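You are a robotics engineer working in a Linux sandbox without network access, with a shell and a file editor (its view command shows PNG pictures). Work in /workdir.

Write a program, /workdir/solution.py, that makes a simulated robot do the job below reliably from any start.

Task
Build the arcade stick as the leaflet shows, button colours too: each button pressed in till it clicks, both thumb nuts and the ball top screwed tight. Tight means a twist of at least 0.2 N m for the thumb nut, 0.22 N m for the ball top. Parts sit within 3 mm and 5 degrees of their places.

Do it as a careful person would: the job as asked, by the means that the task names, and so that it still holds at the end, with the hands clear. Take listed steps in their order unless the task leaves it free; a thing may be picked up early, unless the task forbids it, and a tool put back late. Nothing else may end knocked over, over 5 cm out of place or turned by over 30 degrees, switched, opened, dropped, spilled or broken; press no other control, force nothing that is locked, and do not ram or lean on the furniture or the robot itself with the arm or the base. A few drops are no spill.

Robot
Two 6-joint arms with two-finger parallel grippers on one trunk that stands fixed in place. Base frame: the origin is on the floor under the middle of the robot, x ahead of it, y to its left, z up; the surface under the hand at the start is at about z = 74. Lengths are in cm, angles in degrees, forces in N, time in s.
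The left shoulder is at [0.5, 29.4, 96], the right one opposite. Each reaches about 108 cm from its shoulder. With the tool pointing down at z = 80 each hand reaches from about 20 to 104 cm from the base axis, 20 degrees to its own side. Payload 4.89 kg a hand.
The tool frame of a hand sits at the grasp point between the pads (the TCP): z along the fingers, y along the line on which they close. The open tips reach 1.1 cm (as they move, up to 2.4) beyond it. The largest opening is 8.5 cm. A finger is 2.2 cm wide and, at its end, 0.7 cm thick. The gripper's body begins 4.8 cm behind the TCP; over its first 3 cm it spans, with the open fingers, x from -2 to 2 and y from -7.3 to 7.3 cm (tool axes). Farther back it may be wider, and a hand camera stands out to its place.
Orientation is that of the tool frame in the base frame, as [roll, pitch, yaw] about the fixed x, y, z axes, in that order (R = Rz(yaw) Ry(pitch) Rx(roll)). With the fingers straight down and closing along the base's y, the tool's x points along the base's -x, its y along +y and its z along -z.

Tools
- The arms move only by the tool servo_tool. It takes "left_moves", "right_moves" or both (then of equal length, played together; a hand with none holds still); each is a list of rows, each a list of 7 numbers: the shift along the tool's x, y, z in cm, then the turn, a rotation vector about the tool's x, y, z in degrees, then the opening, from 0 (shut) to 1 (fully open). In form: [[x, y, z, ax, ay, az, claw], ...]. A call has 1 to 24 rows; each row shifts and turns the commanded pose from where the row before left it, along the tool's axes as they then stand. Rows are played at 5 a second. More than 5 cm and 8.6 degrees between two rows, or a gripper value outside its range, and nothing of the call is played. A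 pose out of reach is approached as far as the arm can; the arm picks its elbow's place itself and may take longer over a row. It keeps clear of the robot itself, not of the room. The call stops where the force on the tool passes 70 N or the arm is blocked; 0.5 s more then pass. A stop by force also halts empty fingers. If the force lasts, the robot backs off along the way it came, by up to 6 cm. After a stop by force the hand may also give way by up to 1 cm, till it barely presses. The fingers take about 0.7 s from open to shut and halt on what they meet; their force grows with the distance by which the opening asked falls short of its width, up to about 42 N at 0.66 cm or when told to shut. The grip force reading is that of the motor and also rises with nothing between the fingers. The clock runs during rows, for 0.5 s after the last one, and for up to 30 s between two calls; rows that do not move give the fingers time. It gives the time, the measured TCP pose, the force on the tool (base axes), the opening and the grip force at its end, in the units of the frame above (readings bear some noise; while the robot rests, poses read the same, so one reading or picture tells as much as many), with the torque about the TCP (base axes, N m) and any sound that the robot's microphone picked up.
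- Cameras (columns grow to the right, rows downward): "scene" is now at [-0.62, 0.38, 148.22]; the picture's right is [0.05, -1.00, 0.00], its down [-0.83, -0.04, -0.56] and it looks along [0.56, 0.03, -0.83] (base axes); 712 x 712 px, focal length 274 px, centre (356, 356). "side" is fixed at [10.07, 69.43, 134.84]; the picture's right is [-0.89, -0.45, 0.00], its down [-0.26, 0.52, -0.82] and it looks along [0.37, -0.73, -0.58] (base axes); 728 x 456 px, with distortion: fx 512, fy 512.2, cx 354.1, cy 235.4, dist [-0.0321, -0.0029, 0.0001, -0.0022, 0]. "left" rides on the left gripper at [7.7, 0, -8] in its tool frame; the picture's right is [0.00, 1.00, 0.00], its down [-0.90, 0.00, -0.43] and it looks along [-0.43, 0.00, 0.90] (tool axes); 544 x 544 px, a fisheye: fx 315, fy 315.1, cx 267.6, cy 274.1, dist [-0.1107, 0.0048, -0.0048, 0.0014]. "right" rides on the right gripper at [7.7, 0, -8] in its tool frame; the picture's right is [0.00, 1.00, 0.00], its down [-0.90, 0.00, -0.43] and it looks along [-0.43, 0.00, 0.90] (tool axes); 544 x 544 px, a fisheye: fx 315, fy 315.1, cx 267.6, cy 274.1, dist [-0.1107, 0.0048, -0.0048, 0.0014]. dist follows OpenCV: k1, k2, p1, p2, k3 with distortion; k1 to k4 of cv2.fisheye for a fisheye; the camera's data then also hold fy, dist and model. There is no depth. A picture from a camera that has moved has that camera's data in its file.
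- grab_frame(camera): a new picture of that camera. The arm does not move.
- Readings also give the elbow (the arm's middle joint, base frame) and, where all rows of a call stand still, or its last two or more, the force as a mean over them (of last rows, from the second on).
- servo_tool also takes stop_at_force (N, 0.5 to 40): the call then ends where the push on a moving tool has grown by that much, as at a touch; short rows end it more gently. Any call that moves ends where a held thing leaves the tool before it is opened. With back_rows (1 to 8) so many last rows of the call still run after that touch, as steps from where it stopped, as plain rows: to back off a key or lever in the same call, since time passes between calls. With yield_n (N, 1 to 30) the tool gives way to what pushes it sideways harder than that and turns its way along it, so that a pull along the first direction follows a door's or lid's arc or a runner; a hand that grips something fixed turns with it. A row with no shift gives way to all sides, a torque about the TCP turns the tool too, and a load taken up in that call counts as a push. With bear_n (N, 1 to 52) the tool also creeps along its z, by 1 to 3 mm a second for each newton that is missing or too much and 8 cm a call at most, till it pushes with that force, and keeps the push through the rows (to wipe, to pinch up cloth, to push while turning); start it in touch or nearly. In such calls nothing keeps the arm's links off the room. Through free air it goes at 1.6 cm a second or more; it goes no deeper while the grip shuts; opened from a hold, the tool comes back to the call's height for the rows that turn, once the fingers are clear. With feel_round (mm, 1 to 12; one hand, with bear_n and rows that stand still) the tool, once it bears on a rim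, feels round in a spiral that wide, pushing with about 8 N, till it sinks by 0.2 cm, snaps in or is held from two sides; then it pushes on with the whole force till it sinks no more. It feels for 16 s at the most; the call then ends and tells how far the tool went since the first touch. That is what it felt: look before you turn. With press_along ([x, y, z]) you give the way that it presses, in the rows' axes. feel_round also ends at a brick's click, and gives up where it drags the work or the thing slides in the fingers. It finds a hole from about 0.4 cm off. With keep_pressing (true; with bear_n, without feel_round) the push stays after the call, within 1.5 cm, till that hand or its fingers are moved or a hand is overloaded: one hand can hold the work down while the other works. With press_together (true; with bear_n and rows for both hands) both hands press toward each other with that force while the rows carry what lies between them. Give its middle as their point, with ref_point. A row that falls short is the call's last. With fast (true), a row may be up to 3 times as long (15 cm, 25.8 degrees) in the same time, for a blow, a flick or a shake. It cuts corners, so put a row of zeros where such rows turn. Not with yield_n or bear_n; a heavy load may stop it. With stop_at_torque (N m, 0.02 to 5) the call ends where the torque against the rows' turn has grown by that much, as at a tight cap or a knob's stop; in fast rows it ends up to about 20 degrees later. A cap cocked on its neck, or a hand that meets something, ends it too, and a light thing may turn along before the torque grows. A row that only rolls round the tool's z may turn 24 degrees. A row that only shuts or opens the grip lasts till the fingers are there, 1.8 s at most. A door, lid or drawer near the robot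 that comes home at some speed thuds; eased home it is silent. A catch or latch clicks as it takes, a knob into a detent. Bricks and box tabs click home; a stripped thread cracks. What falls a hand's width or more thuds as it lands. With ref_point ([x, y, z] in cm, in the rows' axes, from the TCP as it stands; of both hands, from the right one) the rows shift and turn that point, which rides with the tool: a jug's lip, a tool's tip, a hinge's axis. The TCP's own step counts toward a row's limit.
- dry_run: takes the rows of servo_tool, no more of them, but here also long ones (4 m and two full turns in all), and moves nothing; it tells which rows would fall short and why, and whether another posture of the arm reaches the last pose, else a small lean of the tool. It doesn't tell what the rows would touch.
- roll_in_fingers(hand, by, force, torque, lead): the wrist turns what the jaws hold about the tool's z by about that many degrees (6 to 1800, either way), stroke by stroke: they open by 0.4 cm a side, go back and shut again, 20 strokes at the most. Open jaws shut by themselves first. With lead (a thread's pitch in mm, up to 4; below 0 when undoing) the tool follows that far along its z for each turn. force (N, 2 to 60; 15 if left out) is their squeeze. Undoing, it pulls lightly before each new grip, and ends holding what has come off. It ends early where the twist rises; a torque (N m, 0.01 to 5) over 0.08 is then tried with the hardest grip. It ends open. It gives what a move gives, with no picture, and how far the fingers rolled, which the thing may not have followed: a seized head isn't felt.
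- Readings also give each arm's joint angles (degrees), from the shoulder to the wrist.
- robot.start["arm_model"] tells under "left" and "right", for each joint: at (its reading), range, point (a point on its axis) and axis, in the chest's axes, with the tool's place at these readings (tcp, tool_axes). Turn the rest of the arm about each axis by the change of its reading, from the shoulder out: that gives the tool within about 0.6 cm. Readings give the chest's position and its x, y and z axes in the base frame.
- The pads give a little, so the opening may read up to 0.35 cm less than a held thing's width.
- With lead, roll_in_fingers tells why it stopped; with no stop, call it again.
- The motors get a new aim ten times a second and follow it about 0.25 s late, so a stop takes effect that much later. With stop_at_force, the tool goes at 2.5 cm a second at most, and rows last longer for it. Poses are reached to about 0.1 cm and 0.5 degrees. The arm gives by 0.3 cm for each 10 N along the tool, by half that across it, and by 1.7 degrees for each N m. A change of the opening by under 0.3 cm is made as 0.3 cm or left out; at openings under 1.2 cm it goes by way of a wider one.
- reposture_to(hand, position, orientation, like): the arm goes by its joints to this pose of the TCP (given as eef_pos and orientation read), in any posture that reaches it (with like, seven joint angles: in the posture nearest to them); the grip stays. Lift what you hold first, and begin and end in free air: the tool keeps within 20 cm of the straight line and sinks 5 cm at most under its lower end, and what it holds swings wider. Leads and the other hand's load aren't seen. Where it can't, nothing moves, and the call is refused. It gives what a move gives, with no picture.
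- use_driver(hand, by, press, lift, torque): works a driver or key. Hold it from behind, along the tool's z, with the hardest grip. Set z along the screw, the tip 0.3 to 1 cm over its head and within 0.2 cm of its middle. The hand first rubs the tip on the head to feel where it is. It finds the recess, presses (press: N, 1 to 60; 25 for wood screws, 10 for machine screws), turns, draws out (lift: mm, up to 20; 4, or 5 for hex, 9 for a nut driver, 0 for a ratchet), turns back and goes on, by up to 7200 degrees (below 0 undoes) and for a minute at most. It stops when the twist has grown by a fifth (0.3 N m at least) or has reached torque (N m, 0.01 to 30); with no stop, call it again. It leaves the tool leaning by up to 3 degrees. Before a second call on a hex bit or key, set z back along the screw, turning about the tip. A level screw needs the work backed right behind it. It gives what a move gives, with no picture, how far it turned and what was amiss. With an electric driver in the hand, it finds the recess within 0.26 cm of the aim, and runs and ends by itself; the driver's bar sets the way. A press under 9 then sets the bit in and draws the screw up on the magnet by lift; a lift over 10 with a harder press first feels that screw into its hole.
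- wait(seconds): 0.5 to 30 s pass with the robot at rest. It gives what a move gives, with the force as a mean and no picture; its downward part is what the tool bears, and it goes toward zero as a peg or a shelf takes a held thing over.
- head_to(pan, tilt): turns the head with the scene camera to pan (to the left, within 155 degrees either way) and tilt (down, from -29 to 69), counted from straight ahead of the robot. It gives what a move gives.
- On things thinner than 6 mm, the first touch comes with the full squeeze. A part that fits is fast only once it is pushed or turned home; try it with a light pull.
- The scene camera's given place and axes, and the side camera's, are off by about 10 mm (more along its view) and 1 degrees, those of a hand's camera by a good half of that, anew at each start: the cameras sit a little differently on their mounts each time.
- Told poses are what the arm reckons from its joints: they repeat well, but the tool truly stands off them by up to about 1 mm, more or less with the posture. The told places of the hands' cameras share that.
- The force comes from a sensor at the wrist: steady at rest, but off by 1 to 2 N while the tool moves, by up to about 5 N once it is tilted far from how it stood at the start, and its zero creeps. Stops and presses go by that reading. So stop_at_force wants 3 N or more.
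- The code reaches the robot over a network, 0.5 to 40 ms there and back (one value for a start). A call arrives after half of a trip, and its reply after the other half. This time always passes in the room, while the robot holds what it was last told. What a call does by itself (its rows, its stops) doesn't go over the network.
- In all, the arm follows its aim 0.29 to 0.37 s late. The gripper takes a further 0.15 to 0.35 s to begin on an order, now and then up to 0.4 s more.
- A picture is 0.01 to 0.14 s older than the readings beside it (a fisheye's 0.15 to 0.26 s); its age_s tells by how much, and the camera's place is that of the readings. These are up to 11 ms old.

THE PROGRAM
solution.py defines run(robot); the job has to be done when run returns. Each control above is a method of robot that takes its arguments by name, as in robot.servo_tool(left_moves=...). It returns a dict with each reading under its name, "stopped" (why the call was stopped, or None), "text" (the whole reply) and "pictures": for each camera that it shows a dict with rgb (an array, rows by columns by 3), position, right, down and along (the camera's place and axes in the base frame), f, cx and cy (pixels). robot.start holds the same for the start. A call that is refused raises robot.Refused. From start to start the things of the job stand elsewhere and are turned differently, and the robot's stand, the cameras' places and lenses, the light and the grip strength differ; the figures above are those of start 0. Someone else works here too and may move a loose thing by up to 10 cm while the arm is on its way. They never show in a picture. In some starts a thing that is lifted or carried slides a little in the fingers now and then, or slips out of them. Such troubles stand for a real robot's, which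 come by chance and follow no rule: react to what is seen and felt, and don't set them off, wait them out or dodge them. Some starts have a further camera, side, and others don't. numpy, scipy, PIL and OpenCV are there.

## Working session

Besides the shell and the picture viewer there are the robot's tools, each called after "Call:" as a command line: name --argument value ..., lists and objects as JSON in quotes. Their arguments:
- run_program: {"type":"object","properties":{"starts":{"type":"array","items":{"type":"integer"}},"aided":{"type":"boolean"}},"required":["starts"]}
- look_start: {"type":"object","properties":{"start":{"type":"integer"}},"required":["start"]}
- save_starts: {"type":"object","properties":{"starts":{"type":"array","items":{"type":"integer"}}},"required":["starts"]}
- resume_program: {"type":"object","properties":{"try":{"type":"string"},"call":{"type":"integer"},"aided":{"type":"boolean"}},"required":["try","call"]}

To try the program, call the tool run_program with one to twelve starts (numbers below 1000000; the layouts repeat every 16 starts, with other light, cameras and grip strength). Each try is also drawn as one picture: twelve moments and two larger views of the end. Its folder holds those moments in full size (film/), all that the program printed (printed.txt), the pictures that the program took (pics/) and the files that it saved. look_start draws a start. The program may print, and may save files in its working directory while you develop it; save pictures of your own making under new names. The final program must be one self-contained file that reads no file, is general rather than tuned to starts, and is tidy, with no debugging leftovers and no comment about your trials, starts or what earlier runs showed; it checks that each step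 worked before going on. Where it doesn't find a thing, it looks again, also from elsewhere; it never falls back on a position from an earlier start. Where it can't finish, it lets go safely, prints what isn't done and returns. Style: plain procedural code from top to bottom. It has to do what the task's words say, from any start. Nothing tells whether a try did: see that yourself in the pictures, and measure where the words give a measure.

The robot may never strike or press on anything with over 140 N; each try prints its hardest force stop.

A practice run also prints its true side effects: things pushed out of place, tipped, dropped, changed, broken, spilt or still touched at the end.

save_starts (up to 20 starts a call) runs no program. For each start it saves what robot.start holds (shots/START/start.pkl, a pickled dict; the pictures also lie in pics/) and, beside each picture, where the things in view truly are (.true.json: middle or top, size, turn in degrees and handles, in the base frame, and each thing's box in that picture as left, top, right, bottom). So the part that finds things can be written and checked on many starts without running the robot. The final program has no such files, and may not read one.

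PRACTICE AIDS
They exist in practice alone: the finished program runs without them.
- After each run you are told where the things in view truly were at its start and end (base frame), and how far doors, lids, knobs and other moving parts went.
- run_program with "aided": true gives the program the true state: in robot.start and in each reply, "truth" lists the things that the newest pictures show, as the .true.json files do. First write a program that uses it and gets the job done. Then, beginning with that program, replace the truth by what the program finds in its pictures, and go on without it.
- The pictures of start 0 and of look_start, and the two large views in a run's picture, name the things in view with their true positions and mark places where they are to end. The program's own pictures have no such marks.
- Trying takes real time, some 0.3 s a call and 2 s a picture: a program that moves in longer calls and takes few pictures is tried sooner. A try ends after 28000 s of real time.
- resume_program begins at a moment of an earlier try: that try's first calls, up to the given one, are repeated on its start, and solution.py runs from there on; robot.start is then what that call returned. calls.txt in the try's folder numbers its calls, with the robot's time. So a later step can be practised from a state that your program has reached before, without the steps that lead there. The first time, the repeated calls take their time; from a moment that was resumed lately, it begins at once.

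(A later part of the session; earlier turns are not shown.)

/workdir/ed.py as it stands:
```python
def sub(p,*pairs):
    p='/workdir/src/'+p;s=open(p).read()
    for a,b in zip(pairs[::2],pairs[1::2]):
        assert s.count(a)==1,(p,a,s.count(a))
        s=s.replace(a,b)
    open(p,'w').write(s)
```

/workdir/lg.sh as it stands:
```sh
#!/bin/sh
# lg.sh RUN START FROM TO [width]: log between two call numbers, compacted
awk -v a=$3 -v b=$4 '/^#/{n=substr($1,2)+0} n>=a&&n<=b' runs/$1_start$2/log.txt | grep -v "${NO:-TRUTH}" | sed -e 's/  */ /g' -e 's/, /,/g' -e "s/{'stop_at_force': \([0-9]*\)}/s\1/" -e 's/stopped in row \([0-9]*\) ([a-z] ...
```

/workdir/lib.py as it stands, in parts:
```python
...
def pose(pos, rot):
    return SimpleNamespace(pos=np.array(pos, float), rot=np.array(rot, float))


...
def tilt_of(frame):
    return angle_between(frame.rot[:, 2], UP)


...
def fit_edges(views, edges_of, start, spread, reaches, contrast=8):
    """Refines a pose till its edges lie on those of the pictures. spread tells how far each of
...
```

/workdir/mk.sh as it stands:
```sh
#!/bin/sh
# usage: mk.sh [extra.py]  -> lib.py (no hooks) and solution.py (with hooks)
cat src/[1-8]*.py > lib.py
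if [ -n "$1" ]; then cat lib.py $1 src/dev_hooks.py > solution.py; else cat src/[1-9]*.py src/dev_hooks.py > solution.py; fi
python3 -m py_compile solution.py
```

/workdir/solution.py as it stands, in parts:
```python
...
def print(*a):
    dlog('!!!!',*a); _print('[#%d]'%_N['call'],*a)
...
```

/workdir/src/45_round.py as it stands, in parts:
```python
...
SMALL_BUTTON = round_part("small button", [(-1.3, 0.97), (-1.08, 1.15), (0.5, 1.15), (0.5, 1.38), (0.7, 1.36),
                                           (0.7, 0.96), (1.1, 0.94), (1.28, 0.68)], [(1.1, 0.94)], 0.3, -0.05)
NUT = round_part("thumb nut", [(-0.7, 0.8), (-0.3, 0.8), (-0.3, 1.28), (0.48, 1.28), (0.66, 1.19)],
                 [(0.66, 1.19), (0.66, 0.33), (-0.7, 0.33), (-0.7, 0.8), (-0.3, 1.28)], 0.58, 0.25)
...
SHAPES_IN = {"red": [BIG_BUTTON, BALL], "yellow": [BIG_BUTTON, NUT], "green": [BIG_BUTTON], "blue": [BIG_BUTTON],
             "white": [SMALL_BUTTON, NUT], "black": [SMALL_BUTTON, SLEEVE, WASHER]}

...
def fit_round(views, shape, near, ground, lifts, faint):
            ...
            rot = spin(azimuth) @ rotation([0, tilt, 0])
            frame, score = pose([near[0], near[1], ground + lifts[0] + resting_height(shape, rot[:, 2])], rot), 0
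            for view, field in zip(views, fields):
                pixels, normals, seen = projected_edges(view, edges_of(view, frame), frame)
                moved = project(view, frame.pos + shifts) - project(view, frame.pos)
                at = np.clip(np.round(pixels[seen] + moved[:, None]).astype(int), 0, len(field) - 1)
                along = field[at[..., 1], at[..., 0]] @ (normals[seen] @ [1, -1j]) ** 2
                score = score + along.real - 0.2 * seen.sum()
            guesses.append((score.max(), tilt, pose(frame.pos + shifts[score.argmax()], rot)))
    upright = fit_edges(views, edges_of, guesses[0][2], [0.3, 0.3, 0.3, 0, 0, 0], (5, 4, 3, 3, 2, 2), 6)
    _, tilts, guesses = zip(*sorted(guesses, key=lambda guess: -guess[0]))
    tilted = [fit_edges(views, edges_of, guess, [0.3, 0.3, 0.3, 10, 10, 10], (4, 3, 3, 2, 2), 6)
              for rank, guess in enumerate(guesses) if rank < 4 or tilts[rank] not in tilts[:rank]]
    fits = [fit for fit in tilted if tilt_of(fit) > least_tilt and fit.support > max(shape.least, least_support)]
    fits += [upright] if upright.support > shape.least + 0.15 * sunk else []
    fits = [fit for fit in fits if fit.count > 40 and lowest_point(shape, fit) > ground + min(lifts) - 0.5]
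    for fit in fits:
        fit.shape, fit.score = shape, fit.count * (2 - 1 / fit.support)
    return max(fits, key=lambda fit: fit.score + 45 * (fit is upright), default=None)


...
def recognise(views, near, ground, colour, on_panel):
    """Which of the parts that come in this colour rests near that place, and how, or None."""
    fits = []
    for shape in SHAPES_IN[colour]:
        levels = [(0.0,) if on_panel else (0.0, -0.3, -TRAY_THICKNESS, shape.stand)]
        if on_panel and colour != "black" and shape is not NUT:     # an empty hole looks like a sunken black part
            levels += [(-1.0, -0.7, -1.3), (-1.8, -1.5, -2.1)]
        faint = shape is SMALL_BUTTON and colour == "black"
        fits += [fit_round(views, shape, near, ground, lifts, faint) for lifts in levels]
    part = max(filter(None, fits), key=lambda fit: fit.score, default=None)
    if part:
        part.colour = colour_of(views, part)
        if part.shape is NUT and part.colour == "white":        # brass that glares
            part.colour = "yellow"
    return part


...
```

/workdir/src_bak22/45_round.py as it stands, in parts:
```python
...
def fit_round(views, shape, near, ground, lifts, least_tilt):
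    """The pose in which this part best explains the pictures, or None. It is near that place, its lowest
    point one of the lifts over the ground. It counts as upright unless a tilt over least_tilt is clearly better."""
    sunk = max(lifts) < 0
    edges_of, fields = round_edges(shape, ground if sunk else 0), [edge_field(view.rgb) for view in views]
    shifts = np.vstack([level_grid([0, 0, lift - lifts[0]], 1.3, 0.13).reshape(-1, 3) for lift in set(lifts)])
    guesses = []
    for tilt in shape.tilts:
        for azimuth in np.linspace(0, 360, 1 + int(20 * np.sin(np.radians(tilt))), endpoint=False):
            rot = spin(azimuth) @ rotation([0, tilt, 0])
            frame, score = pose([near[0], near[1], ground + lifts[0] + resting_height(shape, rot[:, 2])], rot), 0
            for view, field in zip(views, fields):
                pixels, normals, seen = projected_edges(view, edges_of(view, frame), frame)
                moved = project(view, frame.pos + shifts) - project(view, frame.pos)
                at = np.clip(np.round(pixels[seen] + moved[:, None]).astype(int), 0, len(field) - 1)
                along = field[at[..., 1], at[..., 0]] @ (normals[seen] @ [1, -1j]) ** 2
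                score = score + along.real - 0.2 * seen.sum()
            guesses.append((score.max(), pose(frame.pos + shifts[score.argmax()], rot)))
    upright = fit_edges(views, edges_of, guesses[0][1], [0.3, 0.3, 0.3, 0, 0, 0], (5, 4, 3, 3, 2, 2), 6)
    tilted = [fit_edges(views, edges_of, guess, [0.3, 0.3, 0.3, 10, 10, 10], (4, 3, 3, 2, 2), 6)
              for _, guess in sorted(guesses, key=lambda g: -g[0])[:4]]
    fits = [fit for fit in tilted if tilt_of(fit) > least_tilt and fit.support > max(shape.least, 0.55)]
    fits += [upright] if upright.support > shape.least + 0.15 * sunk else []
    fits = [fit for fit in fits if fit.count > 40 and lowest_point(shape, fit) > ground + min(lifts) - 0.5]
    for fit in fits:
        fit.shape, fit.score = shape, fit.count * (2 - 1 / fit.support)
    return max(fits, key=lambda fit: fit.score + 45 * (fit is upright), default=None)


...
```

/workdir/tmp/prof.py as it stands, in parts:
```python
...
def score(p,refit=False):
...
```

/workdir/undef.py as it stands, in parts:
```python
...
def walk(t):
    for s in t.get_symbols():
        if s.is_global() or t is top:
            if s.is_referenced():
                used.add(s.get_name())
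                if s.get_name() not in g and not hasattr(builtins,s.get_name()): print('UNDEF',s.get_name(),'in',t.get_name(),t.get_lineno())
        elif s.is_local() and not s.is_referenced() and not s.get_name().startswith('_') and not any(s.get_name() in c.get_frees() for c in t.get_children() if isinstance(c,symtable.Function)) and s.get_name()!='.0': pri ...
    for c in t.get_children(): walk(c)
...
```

```bash
cd /workdir; cat > tmp/e1.py <<'E'
from ed import sub
sub('45_round.py',
'''            guesses.append((score.max(), tilt, pose(frame.pos + shifts[score.argmax()], rot)))
    upright = fit_edges(views, edges_of, guesses[0][2], [0.3, 0.3, 0.3, 0, 0, 0], (5, 4, 3, 3, 2, 2), 6)
    _, tilts, guesses = zip(*sorted(guesses, key=lambda guess: -guess[0]))
    tilted = [fit_edges(views, edges_of, guess, [0.3, 0.3, 0.3, 10, 10, 10], (4, 3, 3, 2, 2), 6)
              for rank, guess in enumerate(guesses) if rank < 4 or tilts[rank] not in tilts[:rank]]
    fits = [fit for fit in tilted if tilt_of(fit) > least_tilt and fit.support > max(shape.least, least_support)]
''','''            guesses.append((score.max(), pose(frame.pos + shifts[score.argmax()], rot)))
    upright, inverted = (fit_edges(views, edges_of, guess, [0.3, 0.3, 0.3, 0, 0, 0], (5, 4, 3, 3, 2, 2), 6)
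                         for _, guess in (guesses[0], guesses[-1]))
    tilted = [fit_edges(views, edges_of, guess, [0.3, 0.3, 0.3, 10, 10, 10], (4, 3, 3, 2, 2), 6)
              for _, guess in sorted(guesses, key=lambda g: -g[0])[:4]]
    fits = [fit for fit in tilted if tilt_of(fit) > least_tilt and fit.support > max(shape.least, least_support)]
    fits += [inverted] if tilt_of(inverted) > 170 and inverted.support > 0.7 else []
''')
E
./py tmp/e1.py; ./mk.sh; sed -i 's/Pool(8)/Pool(2)/' tmp/reg.py; time ./py tmp/reg.py 038 037
```

```text
runs/037_start182 [44, 45] white white small button [44.62, -9.51, 75.86] sup 0.64 n109 tilt 0 yellow thumb nut [44.76, -9.38, 75.93] sup 0.63 n118 tilt 18
runs/038_start199 [47, 48] white white small button [31.59, -9.6, 75.87] sup 0.60 n103 tilt 0 yellow thumb nut [31.72, -9.47, 76.0] sup 0.62 n119 tilt 21
runs/038_start203 [58, 59] white white small button [31.57, -7.49, 75.28] sup 0.35 n60 tilt 0 white small button [31.36, -7.3, 75.12] sup 0.53 n95 tilt 92
runs/038_start203 [65, 66] white white small button [41.04, 4.2, 75.65] sup 0.47 n81 tilt 0 white small button [41.02, 4.19, 75.88] sup 0.83 n83 tilt 174
runs/038_start203 [67, 68] white white small button [41.03, 4.23, 75.72] sup 0.47 n80 tilt 0 white small button [41.08, 4.24, 75.72] sup 0.74 n76 tilt 180
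runs/038_start203 [69, 70] white white small button [41.09, 4.21, 75.63] sup 0.48 n82 tilt 0 white small button [41.09, 4.22, 75.8] sup 0.90 n90 tilt 176
runs/038_start203 [73, 74] white white small button [38.52, 6.01, 75.65] sup 0.51 n88 tilt 0 white small button [38.54, 6.03, 75.75] sup 0.81 n83 tilt 180
runs/038_start203 [75, 76] white white small button [38.51, 5.99, 75.72] sup 0.47 n81 tilt 0 white small button [38.55, 6.01, 75.75] sup 0.80 n82 tilt 180
480 calls
real	5m51.082s
user	11m21.881s
sys	0m11.223s
```

```bash
cd /workdir; ./lg.sh 038 203 520 550 210 | grep -v "dry\|pic " | grep -v "R move" | cut -c1-200; echo; NO=XX ./lg.sh 038 204 178 215 210 | grep -v "dry\|pic " | grep -v "R move" | cut -c1-200; echo;  NO=XX ./lg.sh 038 203 135 210 210 | grep -v "dry\|pic " | grep -v "R move" | cut -c1-200; echo; ./lg.sh 038 206 240 275 210 | grep -v "dry\|pic " | grep -v "R move" | cut -c1-200;
```

```text
#522 1120 R set_gap<touch_height<press_button [57.37,4.23,86.13] y-179 g 0.0 15.6 
#524 1125 R feel_down<touch_height<press_button s3 [57.44,4.16,83.08] y-179 Tz 0.03 g 0.0 15.7 TOUCH17
 = touch_height <press_button 80.66 off 0.15
#525 1126 R press<press_button<mount_button {'bear_n': 14,'press_along': [-0.0006972918542551831,-8.12536552366927e-07,0.9999997568916753]} [57.45,4.16,82.94] y-179 F [-1.7,-2.5,11.7] Tz 0.04 g 0.0 10
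#526 STEP mount_button ['green',(9.6,0.6)]
 = recognise <find_round want green near [ 56.8 -21.5]: green button [56.6,-21.57,76.13] rv[-0.0,0.0,0.0] sup 0.70 n142 tilt 0 1.2s
 = choose_grip <fetch_round [56.6,-21.57,78.44] rv[15.7,-179.3,-0.0] gap 4.8 room 2.60 cost 0.0
#535 1140 R feel_down<grasp<fetch_round s5 [56.64,-21.56,78.36] y-170 Tz 0.03 g 4.83 0.0 
#536 1142 R set_gap<grasp<fetch_round [56.64,-21.56,78.37] y-170 Tz 0.04 g 0.0 16.3 
!!!! green button: the fingers did not shut on the button
#537 1143 R set_gap<release<recover [56.64,-21.56,78.37] y-170 Tz 0.04 g 0.82 0.0 
#538 STEP mount_button ['green',(9.6,0.6)]
 = recognise <find_round want green near [ 56.6 -21.6]: None
 = recognise <find_round want green near [ 63. -15.]: green button [62.88,-15.02,76.01] rv[-0.0,-0.0,0.0] sup 0.75 n153 tilt 0
 = choose_grip <fetch_round [62.88,-15.02,78.44] rv[15.7,-179.3,-0.0] gap 4.8 room 2.48 cost 0.0 1.1s

#178 398 R set_gap<touch_height<screw_on [49.68,20.82,86.66] y179 Tz -0.02 g 0.0 23.4 
#180 401 R feel_down<touch_height<screw_on s3 [49.73,20.78,83.49] y179 g 0.0 23.4 TOUCH9
 = touch_height <screw_on 81.07 off -0.14
#181 STEP mount_nut [(10.8,6.3)]
 = recognise <find_round want yellow near [32.5 -7.6]: yellow thumb nut [32.87,-7.55,75.1] rv[58.6,-1.9,-158.7] sup 0.84 n152 tilt 40 2.5s
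 = choose_grip <stand_up [32.87,-7.55,77.15] rv[88.8,-156.6,-0.0] gap 4.0 room 1.04 cost 1.7 1.9s
#189 418 R feel_down<grasp<stand_up s5 [32.92,-7.57,77.17] y-120 F [-0.1,-2.7,1.1] g 3.97 0.1 
#190 419 R set_gap<grasp<stand_up [32.91,-7.57,77.2] y-120 F [-0.9,-2.3,0.6] g 1.36 29.5 
 TRUTH thumb nut [32.7,-8.0,75.2] y56 t91
!!!! thumb nut: the fingers did not shut on the thumb nut
#191 420 R set_gap<release<recover [32.91,-7.57,77.2] y-120 g 1.99 0.1 
 TRUTH thumb nut [32.7,-8.0,75.2] y59 t90
#192 STEP mount_nut [(10.8,6.3)]
 = recognise <find_round want yellow near [32.4 -7.9]: yellow thumb nut [32.63,-8.06,75.38] rv[-106.5,29.7,114.3] sup 0.75 n118 tilt 86 2.6s
 = choose_grip <stand_up [32.63,-8.06,77.27] rv[90.0,-155.9,-0.0] gap 2.8 room 0.98 cost 2.6
#200 436 R feel_down<grasp<stand_up s5 [32.6,-8.04,77.29] y-120 g 2.83 0.0 
#201 437 R set_gap<grasp<stand_up [32.59,-8.04,77.28] y-120 g 1.36 29.7 
 TRUTH thumb nut [32.7,-8.0,75.2] y60 t90
 = work_spot <stand_up (array([38.43200077,16.19005949,74.74753312]),np.float64(89.08976416291404)) 1.1s
 TRUTH thumb nut [38.4,16.1,77.4] y178 t90
#204 446 R feel_down<put_down<stand_up s3 [38.39,16.13,77.89] y-1 F [-0.5,-2.2,1.2] g 1.36 30.0 TOUCH10
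 TRUTH thumb nut [38.4,16.1,75.8] y178 t90
#205 447 R set_gap<release<put_down [38.39,16.13,77.88] y-1 F [-0.6,-2.3,0.6] g 2.79 0.1 
 TRUTH thumb nut [38.4,16.1,75.8] y179 t90
 = recognise <find_round want yellow near [38.3 16. ]: yellow thumb nut [38.31,16.05,75.9] rv[68.2,66.1,-71.9] sup 0.73 n141 tilt 87 1.7s
 = choose_grip <stand_up [38.28,15.09,77.61] rv[-108.6,111.8,29.1] gap 4.0 room 1.42 cost 0.0
#214 464 R feel_down<grasp<stand_up s5 [38.31,14.99,77.58] [179.9,30.0,-91.8] Tz 0.04 g 3.97 0.1 
#215 466 R set_gap<grasp<stand_up [38.31,14.99,77.59] [179.9,30.0,-91.8] Tz 0.02 g 2.6 29.5 
 = work_spot <stand_up (array([38.43200077,16.19005949,74.74753312]),np.float64(89.08976416291404)) 1.2s

 = find_leaflet <survey [[25.2,18.9,-5.3],[-20.4,27.0,21.9]]
#136 STEP mount_nut [(-10.8,-6.3)]
 = recognise <find_round want yellow near [ 37.5 -12.7]: yellow thumb nut [37.66,-12.74,75.2] rv[0.0,0.0,0.0] sup 0.81 n153 tilt 0 1.9s
 = choose_grip <fetch_round [37.66,-12.74,77.43] rv[31.3,-177.3,-0.0] gap 4.0 room 1.97 cost 0.0
#145 189 R feel_down<grasp<fetch_round s5 [37.72,-12.71,77.94] y-160 g 4.01 0.1 TOUCH17
!!!! thumb nut: a finger met something beside the thumb nut
#146 191 R set_gap<release<recover [37.72,-12.71,77.94] y-160 g 4.73 0.1 
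#147 STEP mount_nut [(-10.8,-6.3)]
 = recognise <find_round want yellow near [ 37.6 -12.7]: yellow thumb nut [37.65,-12.76,75.23] rv[0.0,0.0,0.0] sup 0.84 n160 tilt 0 2.1s
 = choose_grip <stand_up [37.65,-12.76,77.43] rv[109.7,-142.7,-0.0] gap 4.0 room 0.20 cost 0.0 1.8s
#155 207 R feel_down<grasp<stand_up s5 [37.64,-12.72,77.47] y-105 Tz 0.03 g 3.94 0.0 
#156 208 R set_gap<grasp<stand_up [37.64,-12.72,77.47] y-105 Tz 0.04 g 2.55 19.6 
 TRUTH thumb nut [37.6,-12.7,75.3] y175 t1
 = work_spot <stand_up (array([38.51138834,15.97183122,74.60865439]),np.float64(90.0894402636589)) 1.3s
 TRUTH thumb nut [38.5,16.0,76.9] y-170 t1
#161 216 R feel_down<put_down<stand_up s3 [38.47,15.99,77.47] y-90 g 2.55 19.9 TOUCH11
 TRUTH thumb nut [38.5,16.0,75.3] y-170 t1
#162 218 R set_gap<release<put_down [38.47,15.99,77.47] y-90 g 3.94 0.0 
 TRUTH thumb nut [38.5,16.0,75.3] y-170 t0
 = recognise <find_round want yellow near [38.4 15.9]: yellow thumb nut [38.53,16.01,75.26] rv[-0.0,0.0,0.0] sup 0.84 n160 tilt 0 2.4s
 = choose_grip <fetch_round [38.53,16.01,77.43] rv[76.1,-163.1,-0.0] gap 4.0 room 2.82 cost 0.0
#172 233 R feel_down<grasp<fetch_round s5 [38.59,16.05,77.46] y-130 Tz 0.03 g 4.01 0.1 
#173 234 R set_gap<grasp<fetch_round [38.59,16.05,77.45] y-130 Tz 0.03 g 2.52 19.9 
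 TRUTH thumb nut [49.7,20.8,82.7] y142 t0
 = fit_flat <see_panel top panel [56.09,10.08,79.71] rv[-0.0,-0.0,-89.9] sup 1.00 n182 d[0.07,0.08,0.0]
 = fit_held <line_up [49.67,20.83,82.76] rv[-0.2,0.4,0.0] sup 0.88 n63 d[-0.02,0.01,-0.02]
 TRUTH thumb nut [49.8,20.8,81.8] y142 t0
#177 241 R feel_down<insert<screw_on s3 [49.82,20.82,83.46] y-179 Tz -0.02 g 2.48 20.1 TOUCH6
 TRUTH encoder board [56.0,6.1,76.4] y-90 t0; thumb nut [49.8,20.8,81.3] y142 t0
#178 242 R press<push<insert {'bear_n': 6,'press_along': [0.001116005359463991,-0.0011190258620798093,0.9999987511557988]} [49.81,20.81,83.16] y-179 F [-4.6,-2.9,8.6] g 2.48 20.2 
 TRUTH thumb nut [49.7,20.8,81.0] y143 t0
 = insert <screw_on 81.00 goal 80.61 enough 81.21
#179 243 R press<screw_on<mount_nut {'bear_n': 6,'press_along': [0.001116005359463991,-0.0011190258620798093,0.9999987511557988]} [49.81,20.81,83.16] y-179 F [-3.7,-2.1,4.6] g 2.48 19.9 
#180 308 R screw_on<mount_nut {'by': 1800,'force': 15,'torque': 0.28,'lead': 1.0} [49.72,20.82,82.84] [179.3,0.1,70.5] g 3.81 0.0 fingers rolled: 1010.0 | strokes: 7
 TRUTH thumb nut [49.7,20.8,80.7] y-145 t0
#182 310 R feel_down<grip_again<screw_on s5 [49.71,20.81,82.55] y70 Tz 0.02 g 3.81 0.1 
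#183 311 R set_gap<grip_again<screw_on [49.71,20.8,82.55] y70 g 2.48 19.6 
#184 374 R screw_on<mount_nut {'by': 1800,'force': 15,'torque': 0.28,'lead': 1.0} [49.7,20.82,82.31] [179.5,-0.7,70.4] g 3.81 0.1 fingers rolled: 900.0 | strokes: 6
 TRUTH thumb nut [49.7,20.8,80.4] y35 t0; yellow [67.6,-23.3,75.7] y-154 t17
#186 377 R feel_down<grip_again<screw_on s5 [49.72,20.83,82.55] y70 g 4.08 0.0 
#187 378 R set_gap<grip_again<screw_on [49.73,20.83,82.56] y70 Tz 0.02 g 2.48 19.6 
 TRUTH top panel [56.0,10.1,79.5] y-90 t0
#188 416 R screw_on<mount_nut {'by': 1800,'force': 15,'torque': 0.28,'lead': 1.0} [49.71,20.83,82.45] y-171 g 3.81 0.0 fingers rolled: 298.0 | strokes: 4 | stopped: the twist at the wrist rose to the 
 TRUTH thumb nut [49.7,20.8,80.4] y118 t0
#189 416 R set_gap<release<screw_on [49.71,20.83,82.44] y-171 g 3.81 0.0 
#193 421 R set_gap<touch_height<screw_on [49.79,20.91,86.61] y-179 Tz 0.02 g 0.0 14.6 
#195 425 R feel_down<touch_height<screw_on s3 [49.71,20.83,83.44] y-179 g 0.0 15.1 TOUCH8
 = touch_height <screw_on 81.02 off -0.05
#196 STEP mount_nut [(10.8,6.3)]
 = recognise <find_round want yellow near [34.2 10. ]: yellow thumb nut [34.27,10.09,75.2] rv[-0.0,0.0,0.0] sup 0.82 n155 tilt 0 2.6s
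 = choose_grip <fetch_round [34.27,10.09,77.43] rv[76.1,-163.1,-0.0] gap 4.0 room 5.11 cost 0.0
#205 440 R feel_down<grasp<fetch_round s5 [34.32,10.08,77.41] y-130 g 3.94 0.0 
#206 441 R set_gap<grasp<fetch_round [34.32,10.08,77.42] y-130 Tz 0.02 g 2.52 19.9 
 TRUTH thumb nut [34.3,10.0,75.3] y125 t0
 TRUTH thumb nut [44.3,6.3,75.3] y105 t0
!!!! thumb nut: the thumb nut slipped out of the fingers
#208 445 R set_gap<release<recover [49.76,4.22,85.3] y-157 Tz -0.02 g 0.82 0.1 
#209 STEP mount_nut [(10.8,6.3)]

#240 STEP mount_button ['white',(-3.0,5.7)]
 = recognise <find_round want white near [29.3 -8.5]: white small button [29.18,-8.66,75.77] rv[0.0,0.0,0.0] sup 0.76 n128 tilt 0 1.6s
 = choose_grip <fetch_round [29.18,-8.66,78.28] rv[61.6,-169.1,-0.0] gap 4.2 room 2.10 cost 0.0
#249 661 R feel_down<grasp<fetch_round s5 [29.18,-8.62,78.39] y-139 g 4.13 0.0 
#250 662 R set_gap<grasp<fetch_round [29.18,-8.62,78.39] y-139 g 2.75 45.1 
 = fit_flat <see_panel top panel [50.9,10.02,79.65] rv[-0.0,0.0,-90.5] sup 0.91 n310 d[-0.02,-0.04,-0.01]
 = fit_held <line_up [56.61,13.1,82.76] rv[1.4,10.1,0.2] sup 0.55 n46 d[0.01,0.07,-0.03]
 = work_spot <set_home_upright (array([33.36516949,6.16537746,74.55387879]),np.float64(89.52528190188258)) 1.1s
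!!!! white button: the small button sits askew in the fingers
#255 676 R feel_down<put_down<recover s3 [33.41,5.77,78.51] [-178.9,10.2,-90.2] Tz 0.02 g 2.75 44.3 TOUCH10
#256 677 R set_gap<release<put_down [33.41,5.77,78.51] [-178.9,10.2,-90.2] Tz 0.02 g 4.13 0.0 
#257 STEP mount_button ['white',(-3.0,5.7)]
 = recognise <find_round want white near [33.6 6.6]: white small button [33.41,6.4,75.8] rv[-0.0,0.0,-0.0] sup 0.69 n118 tilt 0 1.8s
 = choose_grip <fetch_round [33.41,6.4,78.28] rv[76.1,-163.1,-0.0] gap 4.2 room 3.25 cost 0.0 1.1s
#266 692 R feel_down<grasp<fetch_round s5 [33.43,6.41,78.4] y-130 g 4.19 0.1 
#267 694 R set_gap<grasp<fetch_round [33.42,6.41,78.4] y-130 Tz -0.02 g 2.75 44.5 
 = fit_flat <see_panel top panel [50.86,10.04,79.66] rv[-0.0,0.0,-90.5] sup 0.90 n308 d[-0.03,0.02,0.0]
 = fit_held <line_up [56.62,13.03,82.71] rv[0.2,-0.7,0.0] sup 0.55 n48 d[-0.04,0.02,-0.02]
#271 702 R feel_down<insert<mount_button s8 [56.61,12.99,82.99] y179 g 2.75 45.2 
 = insert <mount_button 80.44 goal 80.36 enough 80.56
#272 703 R set_gap<mount_button [56.62,12.99,83.0] y179 g 3.6 0.0 
#275 707 R set_gap<touch_height<press_button [56.58,12.96,86.11] y179 g 0.0 33.4 
```

```bash
cd /workdir; cat > tmp/e1.py <<'E'
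from ed import sub
sub('45_round.py',
'''"white": [SMALL_BUTTON, NUT],''','''"white": [SMALL_BUTTON],''',
'''        if part.shape is NUT and part.colour == "white":        # brass that glares
''','''        if part.shape is NUT and part.colour == "white" and part.support > 0.68:        # brass that glares
''')
E
./py tmp/e1.py; ./mk.sh; grep -h "recognise.*yellow thumb nut" runs/0[23][0-9]_*/log.txt | sed -e 's/.*sup \([0-9.]*\) n[0-9]* tilt \([0-9]*\).*/\1 \2/' | awk '{b=int($1*20)/20; t=($2<1)?"up":"tilt"; c[t" "b]++} END{for(k in c)print k,c[k]}' | sort; for r in 024 025 026 027 028 029 030 031 032 037 038; do echo $r $(ls -d runs/${r}_* 2>/dev/null| wc -l); grep -H "slipped" runs/${r}_*/printed.txt 2>/dev/null | sed 's/runs\/..._start//; s/\/printed.txt:/ /' | cut -c1-70 | head -5; done
```

```text
tilt 0.55 3
tilt 0.6 4
tilt 0.65 15
tilt 0.7 9
tilt 0.75 9
tilt 0.8 11
tilt 0.85 8
up 0.65 1
up 0.7 9
up 0.75 24
up 0.8 80
up 0.85 58
up 0.9 3
024 1
025 1
026 12
122 [#209] thumb nut: the thumb nut slipped out of the fingers
124 [#88] top panel: the top panel slipped out of the fingers
129 [#171] thumb nut: the thumb nut slipped out of the fingers
027 12
128 [#596] dust washer: the washer slipped out of the fingers
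028 12
141 [#45] lever unit: the lever unit slipped out of the fingers
029 12
157 [#271] white button: the small button slipped out of the fingers
158 [#166] thumb nut: the thumb nut slipped out of the fingers
030 1
031 1
032 8
163 [#148] thumb nut: the thumb nut slipped out of the fingers
163 [#464] red button: the button slipped out of the fingers
163 [#653] shaft sleeve: the sleeve slipped out of the fingers
163 [#702] dust washer: the washer slipped out of the fingers
163 [#723] dust washer: the washer slipped out of the fingers
037 10
178 [#474] yellow button: the button slipped out of the fingers
038 12
192 [#150] thumb nut: the thumb nut slipped out of the fingers
194 [#202] thumb nut: the thumb nut slipped out of the fingers
200 [#187] thumb nut: the thumb nut slipped out of the fingers
203 [#207] thumb nut: the thumb nut slipped out of the fingers
203 [#329] white button: the small button slipped out of the fingers
```

```bash
cd /workdir; cat src/[1-9]*.py > solution.py; awk 'length>120{print FILENAME": "FNR}' solution.py; wc solution.py; python3 -m pyflakes solution.py 2>&1 | head; cat undef.py | head -20; ./py undef.py; cat src/35_flat.py; python3 - <<'E'
import re,ast
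s=open('/workdir/solution.py').read();t=ast.parse(s)
names=[n.name for n in t.body if isinstance(n,ast.FunctionDef)]+[x.id for n in t.body if isinstance(n,ast.Assign) for tt in n.targets for x in ast.walk(tt) if isinstance(x,ast.Name)]
print([n for n in names if len(re.findall(r'\b'+n+r'\b',s))<2])
for n in ast.walk(t):
    if isinstance(n,ast.FunctionDef):
        used={x.id for x in ast.walk(n) if isinstance(x,ast.Name) and isinstance(x.ctx,ast.Load)}
        for a in n.args.args:
            if a.arg not in used: print('unused arg',n.name,a.arg)
        for x in ast.walk(n):
            if isinstance(x,ast.Name) and isinstance(x.ctx,ast.Store) and x.id not in used and x.id!='_': print('unused',n.name,x.id)
E
```

```text
 1683 10540 83522 solution.py
python3.13: No module named pyflakes
import ast,builtins,sys,symtable
src=open(sys.argv[1]).read()
top=symtable.symtable(src,'x','exec')
g={s.get_name() for s in top.get_symbols() if s.is_assigned() or s.is_imported() or s.is_namespace()}
used=set()
def walk(t):
    for s in t.get_symbols():
        if s.is_global() or t is top:
            if s.is_referenced():
                used.add(s.get_name())
                if s.get_name() not in g and not hasattr(builtins,s.get_name()): print('UNDEF',s.get_name(),'in',t.get_name(),t.get_lineno())
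        elif s.is_local() and not s.is_referenced() and not s.get_name().startswith('_') and not any(s.get_name() in c.get_frees() for c in t.get_children() if isinstance(c,symtable.Function)) and s.get_name()!='.0': print('unused local',s.get_name(),'in',t.get_name())
    for c in t.get_children(): walk(c)
walk(top)
print('unused globals',sorted(g-used))
# ---------------------------------------------------------------- flat parts
# A flat part is searched for by the edges at one level of its outline. Its frame lies on its
# upper face, height over what it rests on. Where a wall faces the camera, the edge shows as a
# double line and is left out, unless the part is thin. A fit needs a support of least.

def flat_part(name, outlines, height, least, level=0.0, thin=False):
    outline = np.vstack(outlines)
    return SimpleNamespace(name=name, outline=outline, height=height, least=least, level=level, thin=thin,
                           size=np.abs(outline[:, :2]).max(0))


PANEL = flat_part("top panel", height=PANEL_ON_RAILS, least=0.7, outlines=[
    rectangle(0, 0, 0, *CASE_HALF, 1, 0.5),
    circle(*LEVER_PLACE, 0, 1.2, 1, True),
    *[circle(*stud, 0, 0.35, 1, True) for stud in STUDS],
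    *[circle(*place, 0, HOLE_RADIUS[colour], 1, True) for colour, place in BUTTONS]])
CASE = flat_part("case", height=CASE_HEIGHT, least=0.6, outlines=[
    rectangle(0, 0, 0, 12.48, 7.99, -1, 0.5),                                       # rim
    rectangle(*LEVER_PLACE, -3.05, 2.8, 2.8, 1),                                    # the lever unit's frame
    *[circle(*stud, 0, 0.69, 1) for stud in STUDS],
    *[circle(BOARD_PLACE[0] + x, 0, -3.4, 0.48, 1) for x in (-3.4, 3.4)]])          # the board's pins
LEVER = flat_part("lever unit", height=3.1, least=0.8, thin=True, outlines=[rectangle(0, 0, 0, 2.625, 2.625, 0, 0.2)])
BOARD = flat_part("encoder board", height=0.16, least=0.77, level=0.8, outlines=[
    np.array([row for row in rectangle(0, 0, 0, 4.0, 1.8, 0, 0.2) if abs(row[0]) > 2.9]),
    *[circle(x, 0, 0, 0.28, 0, True) for x in (-3.4, 3.4)],
    rectangle(-0.7, 0, 0.1, 0.5, 0.5, 0, 0.1),                                      # chip
    rectangle(1.85, 1.11, 1.0, 0.65, 0.69, 0, 0.15),                                # socket
    rectangle(0, -1.44, 0.8, 2.73, 0.36, 1, 0.2),                                   # long header
    rectangle(-1.15, 1.44, 0.8, 1.57, 0.36, 1, 0.2)])                               # short header


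def flat_edges(shape, covered=()):
    """A function that gives the part's visible edges for a view and a pose. covered lists the
    (place, radius) of what stands on it."""
    outline = shape.outline
    for place, radius in covered:
        outline = outline[level_distance(outline[:, :2], place) > radius]

    def edges_of(view, frame):
        walled = (unit(seen_from(frame, view.pos) - outline[:, :3]) * outline[:, 3:6]).sum(1) > 0.05
        return outline if shape.thin else outline[~walled]

    return edges_of


def fit_flat(views, shape, start, spread, reaches=(6, 4, 3, 2, 2), covered=()):
    return fit_edges(views, flat_edges(shape, covered), start, spread, reaches)


def best_supported(fits):
    return max(filter(None, fits), key=lambda fit: fit.support, default=None)


def find_flat(views, shape, near, reach, turns=range(0, 360, 4), covered=(), barred=None):
    """The pose of the part in about the plane of the pose near and within reach of it, or None."""
    edges, lift = shape.outline[np.abs(shape.outline[:, 2] - shape.level) < 0.25], pose(shape.level * UP, np.eye(3))
    guesses = match_outline(views[0], edges, compose(near, lift), reach, turns, 0.12 + shape.size[0] / 100, barred)
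    spread = [0.6, 0.6, 0.03, 0.1, 0.1, 3] if shape is CASE else [0.6, 0.6, 0.6, 2, 2, 3]
    fits = [fit_flat(views, shape, compose(guess, inverse(lift)), spread, (8, 6, 4, 3, 2, 2), covered)
            for guess in guesses]
    return best_supported(fit for fit in fits if fit.support > shape.least and fit.count > 70)


def calibrate(arm, panel):
    """Learns how the camera sits on the hand, from views of the panel and a touch on it.
    Returns the panel's pose."""
    yaw = natural_yaw(arm, panel.pos) / 2
    stations = [pose(panel.pos + 9.5 * UP, tool_rotation(yaw + turn)) for turn in (-70, 0, 70)]
    slanting = [viewpoint(panel.pos, 20, yaw + turn, 27) for turn in (50, 80, 110, 140)]
    stations += [station for station in slanting if reaches(arm, station)][:1] + [viewpoint(panel.pos, 21, yaw, -15)]
    points, sights = PANEL.outline[::4, :3], []
    for station in stations:
        move(arm, station, gap=FULL_GAP)
        view = look(arm)
        fit = best_supported(find_flat([view], PANEL, level_pose(panel, panel.pos[2] + lift), 3.5, range(-6, 7, 2))
                             for lift in np.linspace(-2.4, 2.4, 7))
        if fit:
            sights.append((view, project(view, points @ fit.rot.T + fit.pos)))
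    require(len(sights) >= 4, "the top panel is not where it was seen")

    def misses(x, touched):
        placed = nudged(panel, x[6:])
        return np.concatenate([(project(mounted(view, x[:6]), points @ placed.rot.T + placed.pos) - pixels)
                               [in_picture(view, pixels)].ravel() for view, pixels in sights]
                              + [x[:6], np.full(50, 0 if touched is None else 20 * (placed.pos[2] - touched))])

    result = least_squares(misses, np.r_[arm.mount, np.zeros(6)], loss="soft_l1", args=(None,))
    spot = point_of(nudged(panel, result.x[6:]), *PANEL_WEB)
    move(arm, pose(spot + 8 * UP, tool_rotation(yaw)), gap=0)
    touched = touch_height(arm, spot, 1.8)
    move(arm, at_height(arm.aim, spot[2] + 9.5))
    result = least_squares(misses, result.x, loss="soft_l1", args=(touched,))
    require(abs(touched - spot[2]) < 1.1 and np.median(np.abs(result.fun)) < 1, "the views of the panel disagree")
    arm.mount = result.x[:6]
    return nudged(panel, result.x[6:])


[]Traceback (most recent call last):
  File "/workdir/undef.py", line 2, in <module>
    src=open(sys.argv[1]).read()
             ~~~~~~~~^^^
IndexError: list index out of range
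```

```bash
cd /workdir; ./py undef.py solution.py; grep -n "truth\|open(\|pickle\|dlog" solution.py; md5sum solution.py; cp solution.py tmp/final_a.py; ls runs | grep -c "start2[0-9][0-9]$"; ls runs | grep "start2[0-9][0-9]$" | tr '\n' ' '
```

```text
unused local line in edge_offsets
unused local image in edge_offsets
unused local f in misses
unused local covered in find_flat
unused local spread in find_flat
unused local outward in edges_of
unused local least_tilt in fit_round
unused local least_support in fit_round
unused local near in recognise
unused local ground in recognise
unused local faint in recognise
unused local place in post
unused local radius in post
unused local pos in forget_blobs
unused local radius in forget_blobs
unused local tint in likely_places
unused local blob in likely_places
unused local tilt in find_fallen
unused globals ['run']
9818893a0083b12200e240a1876476d2  solution.py
6
038_start200 038_start201 038_start203 038_start204 038_start205 038_start206 
```

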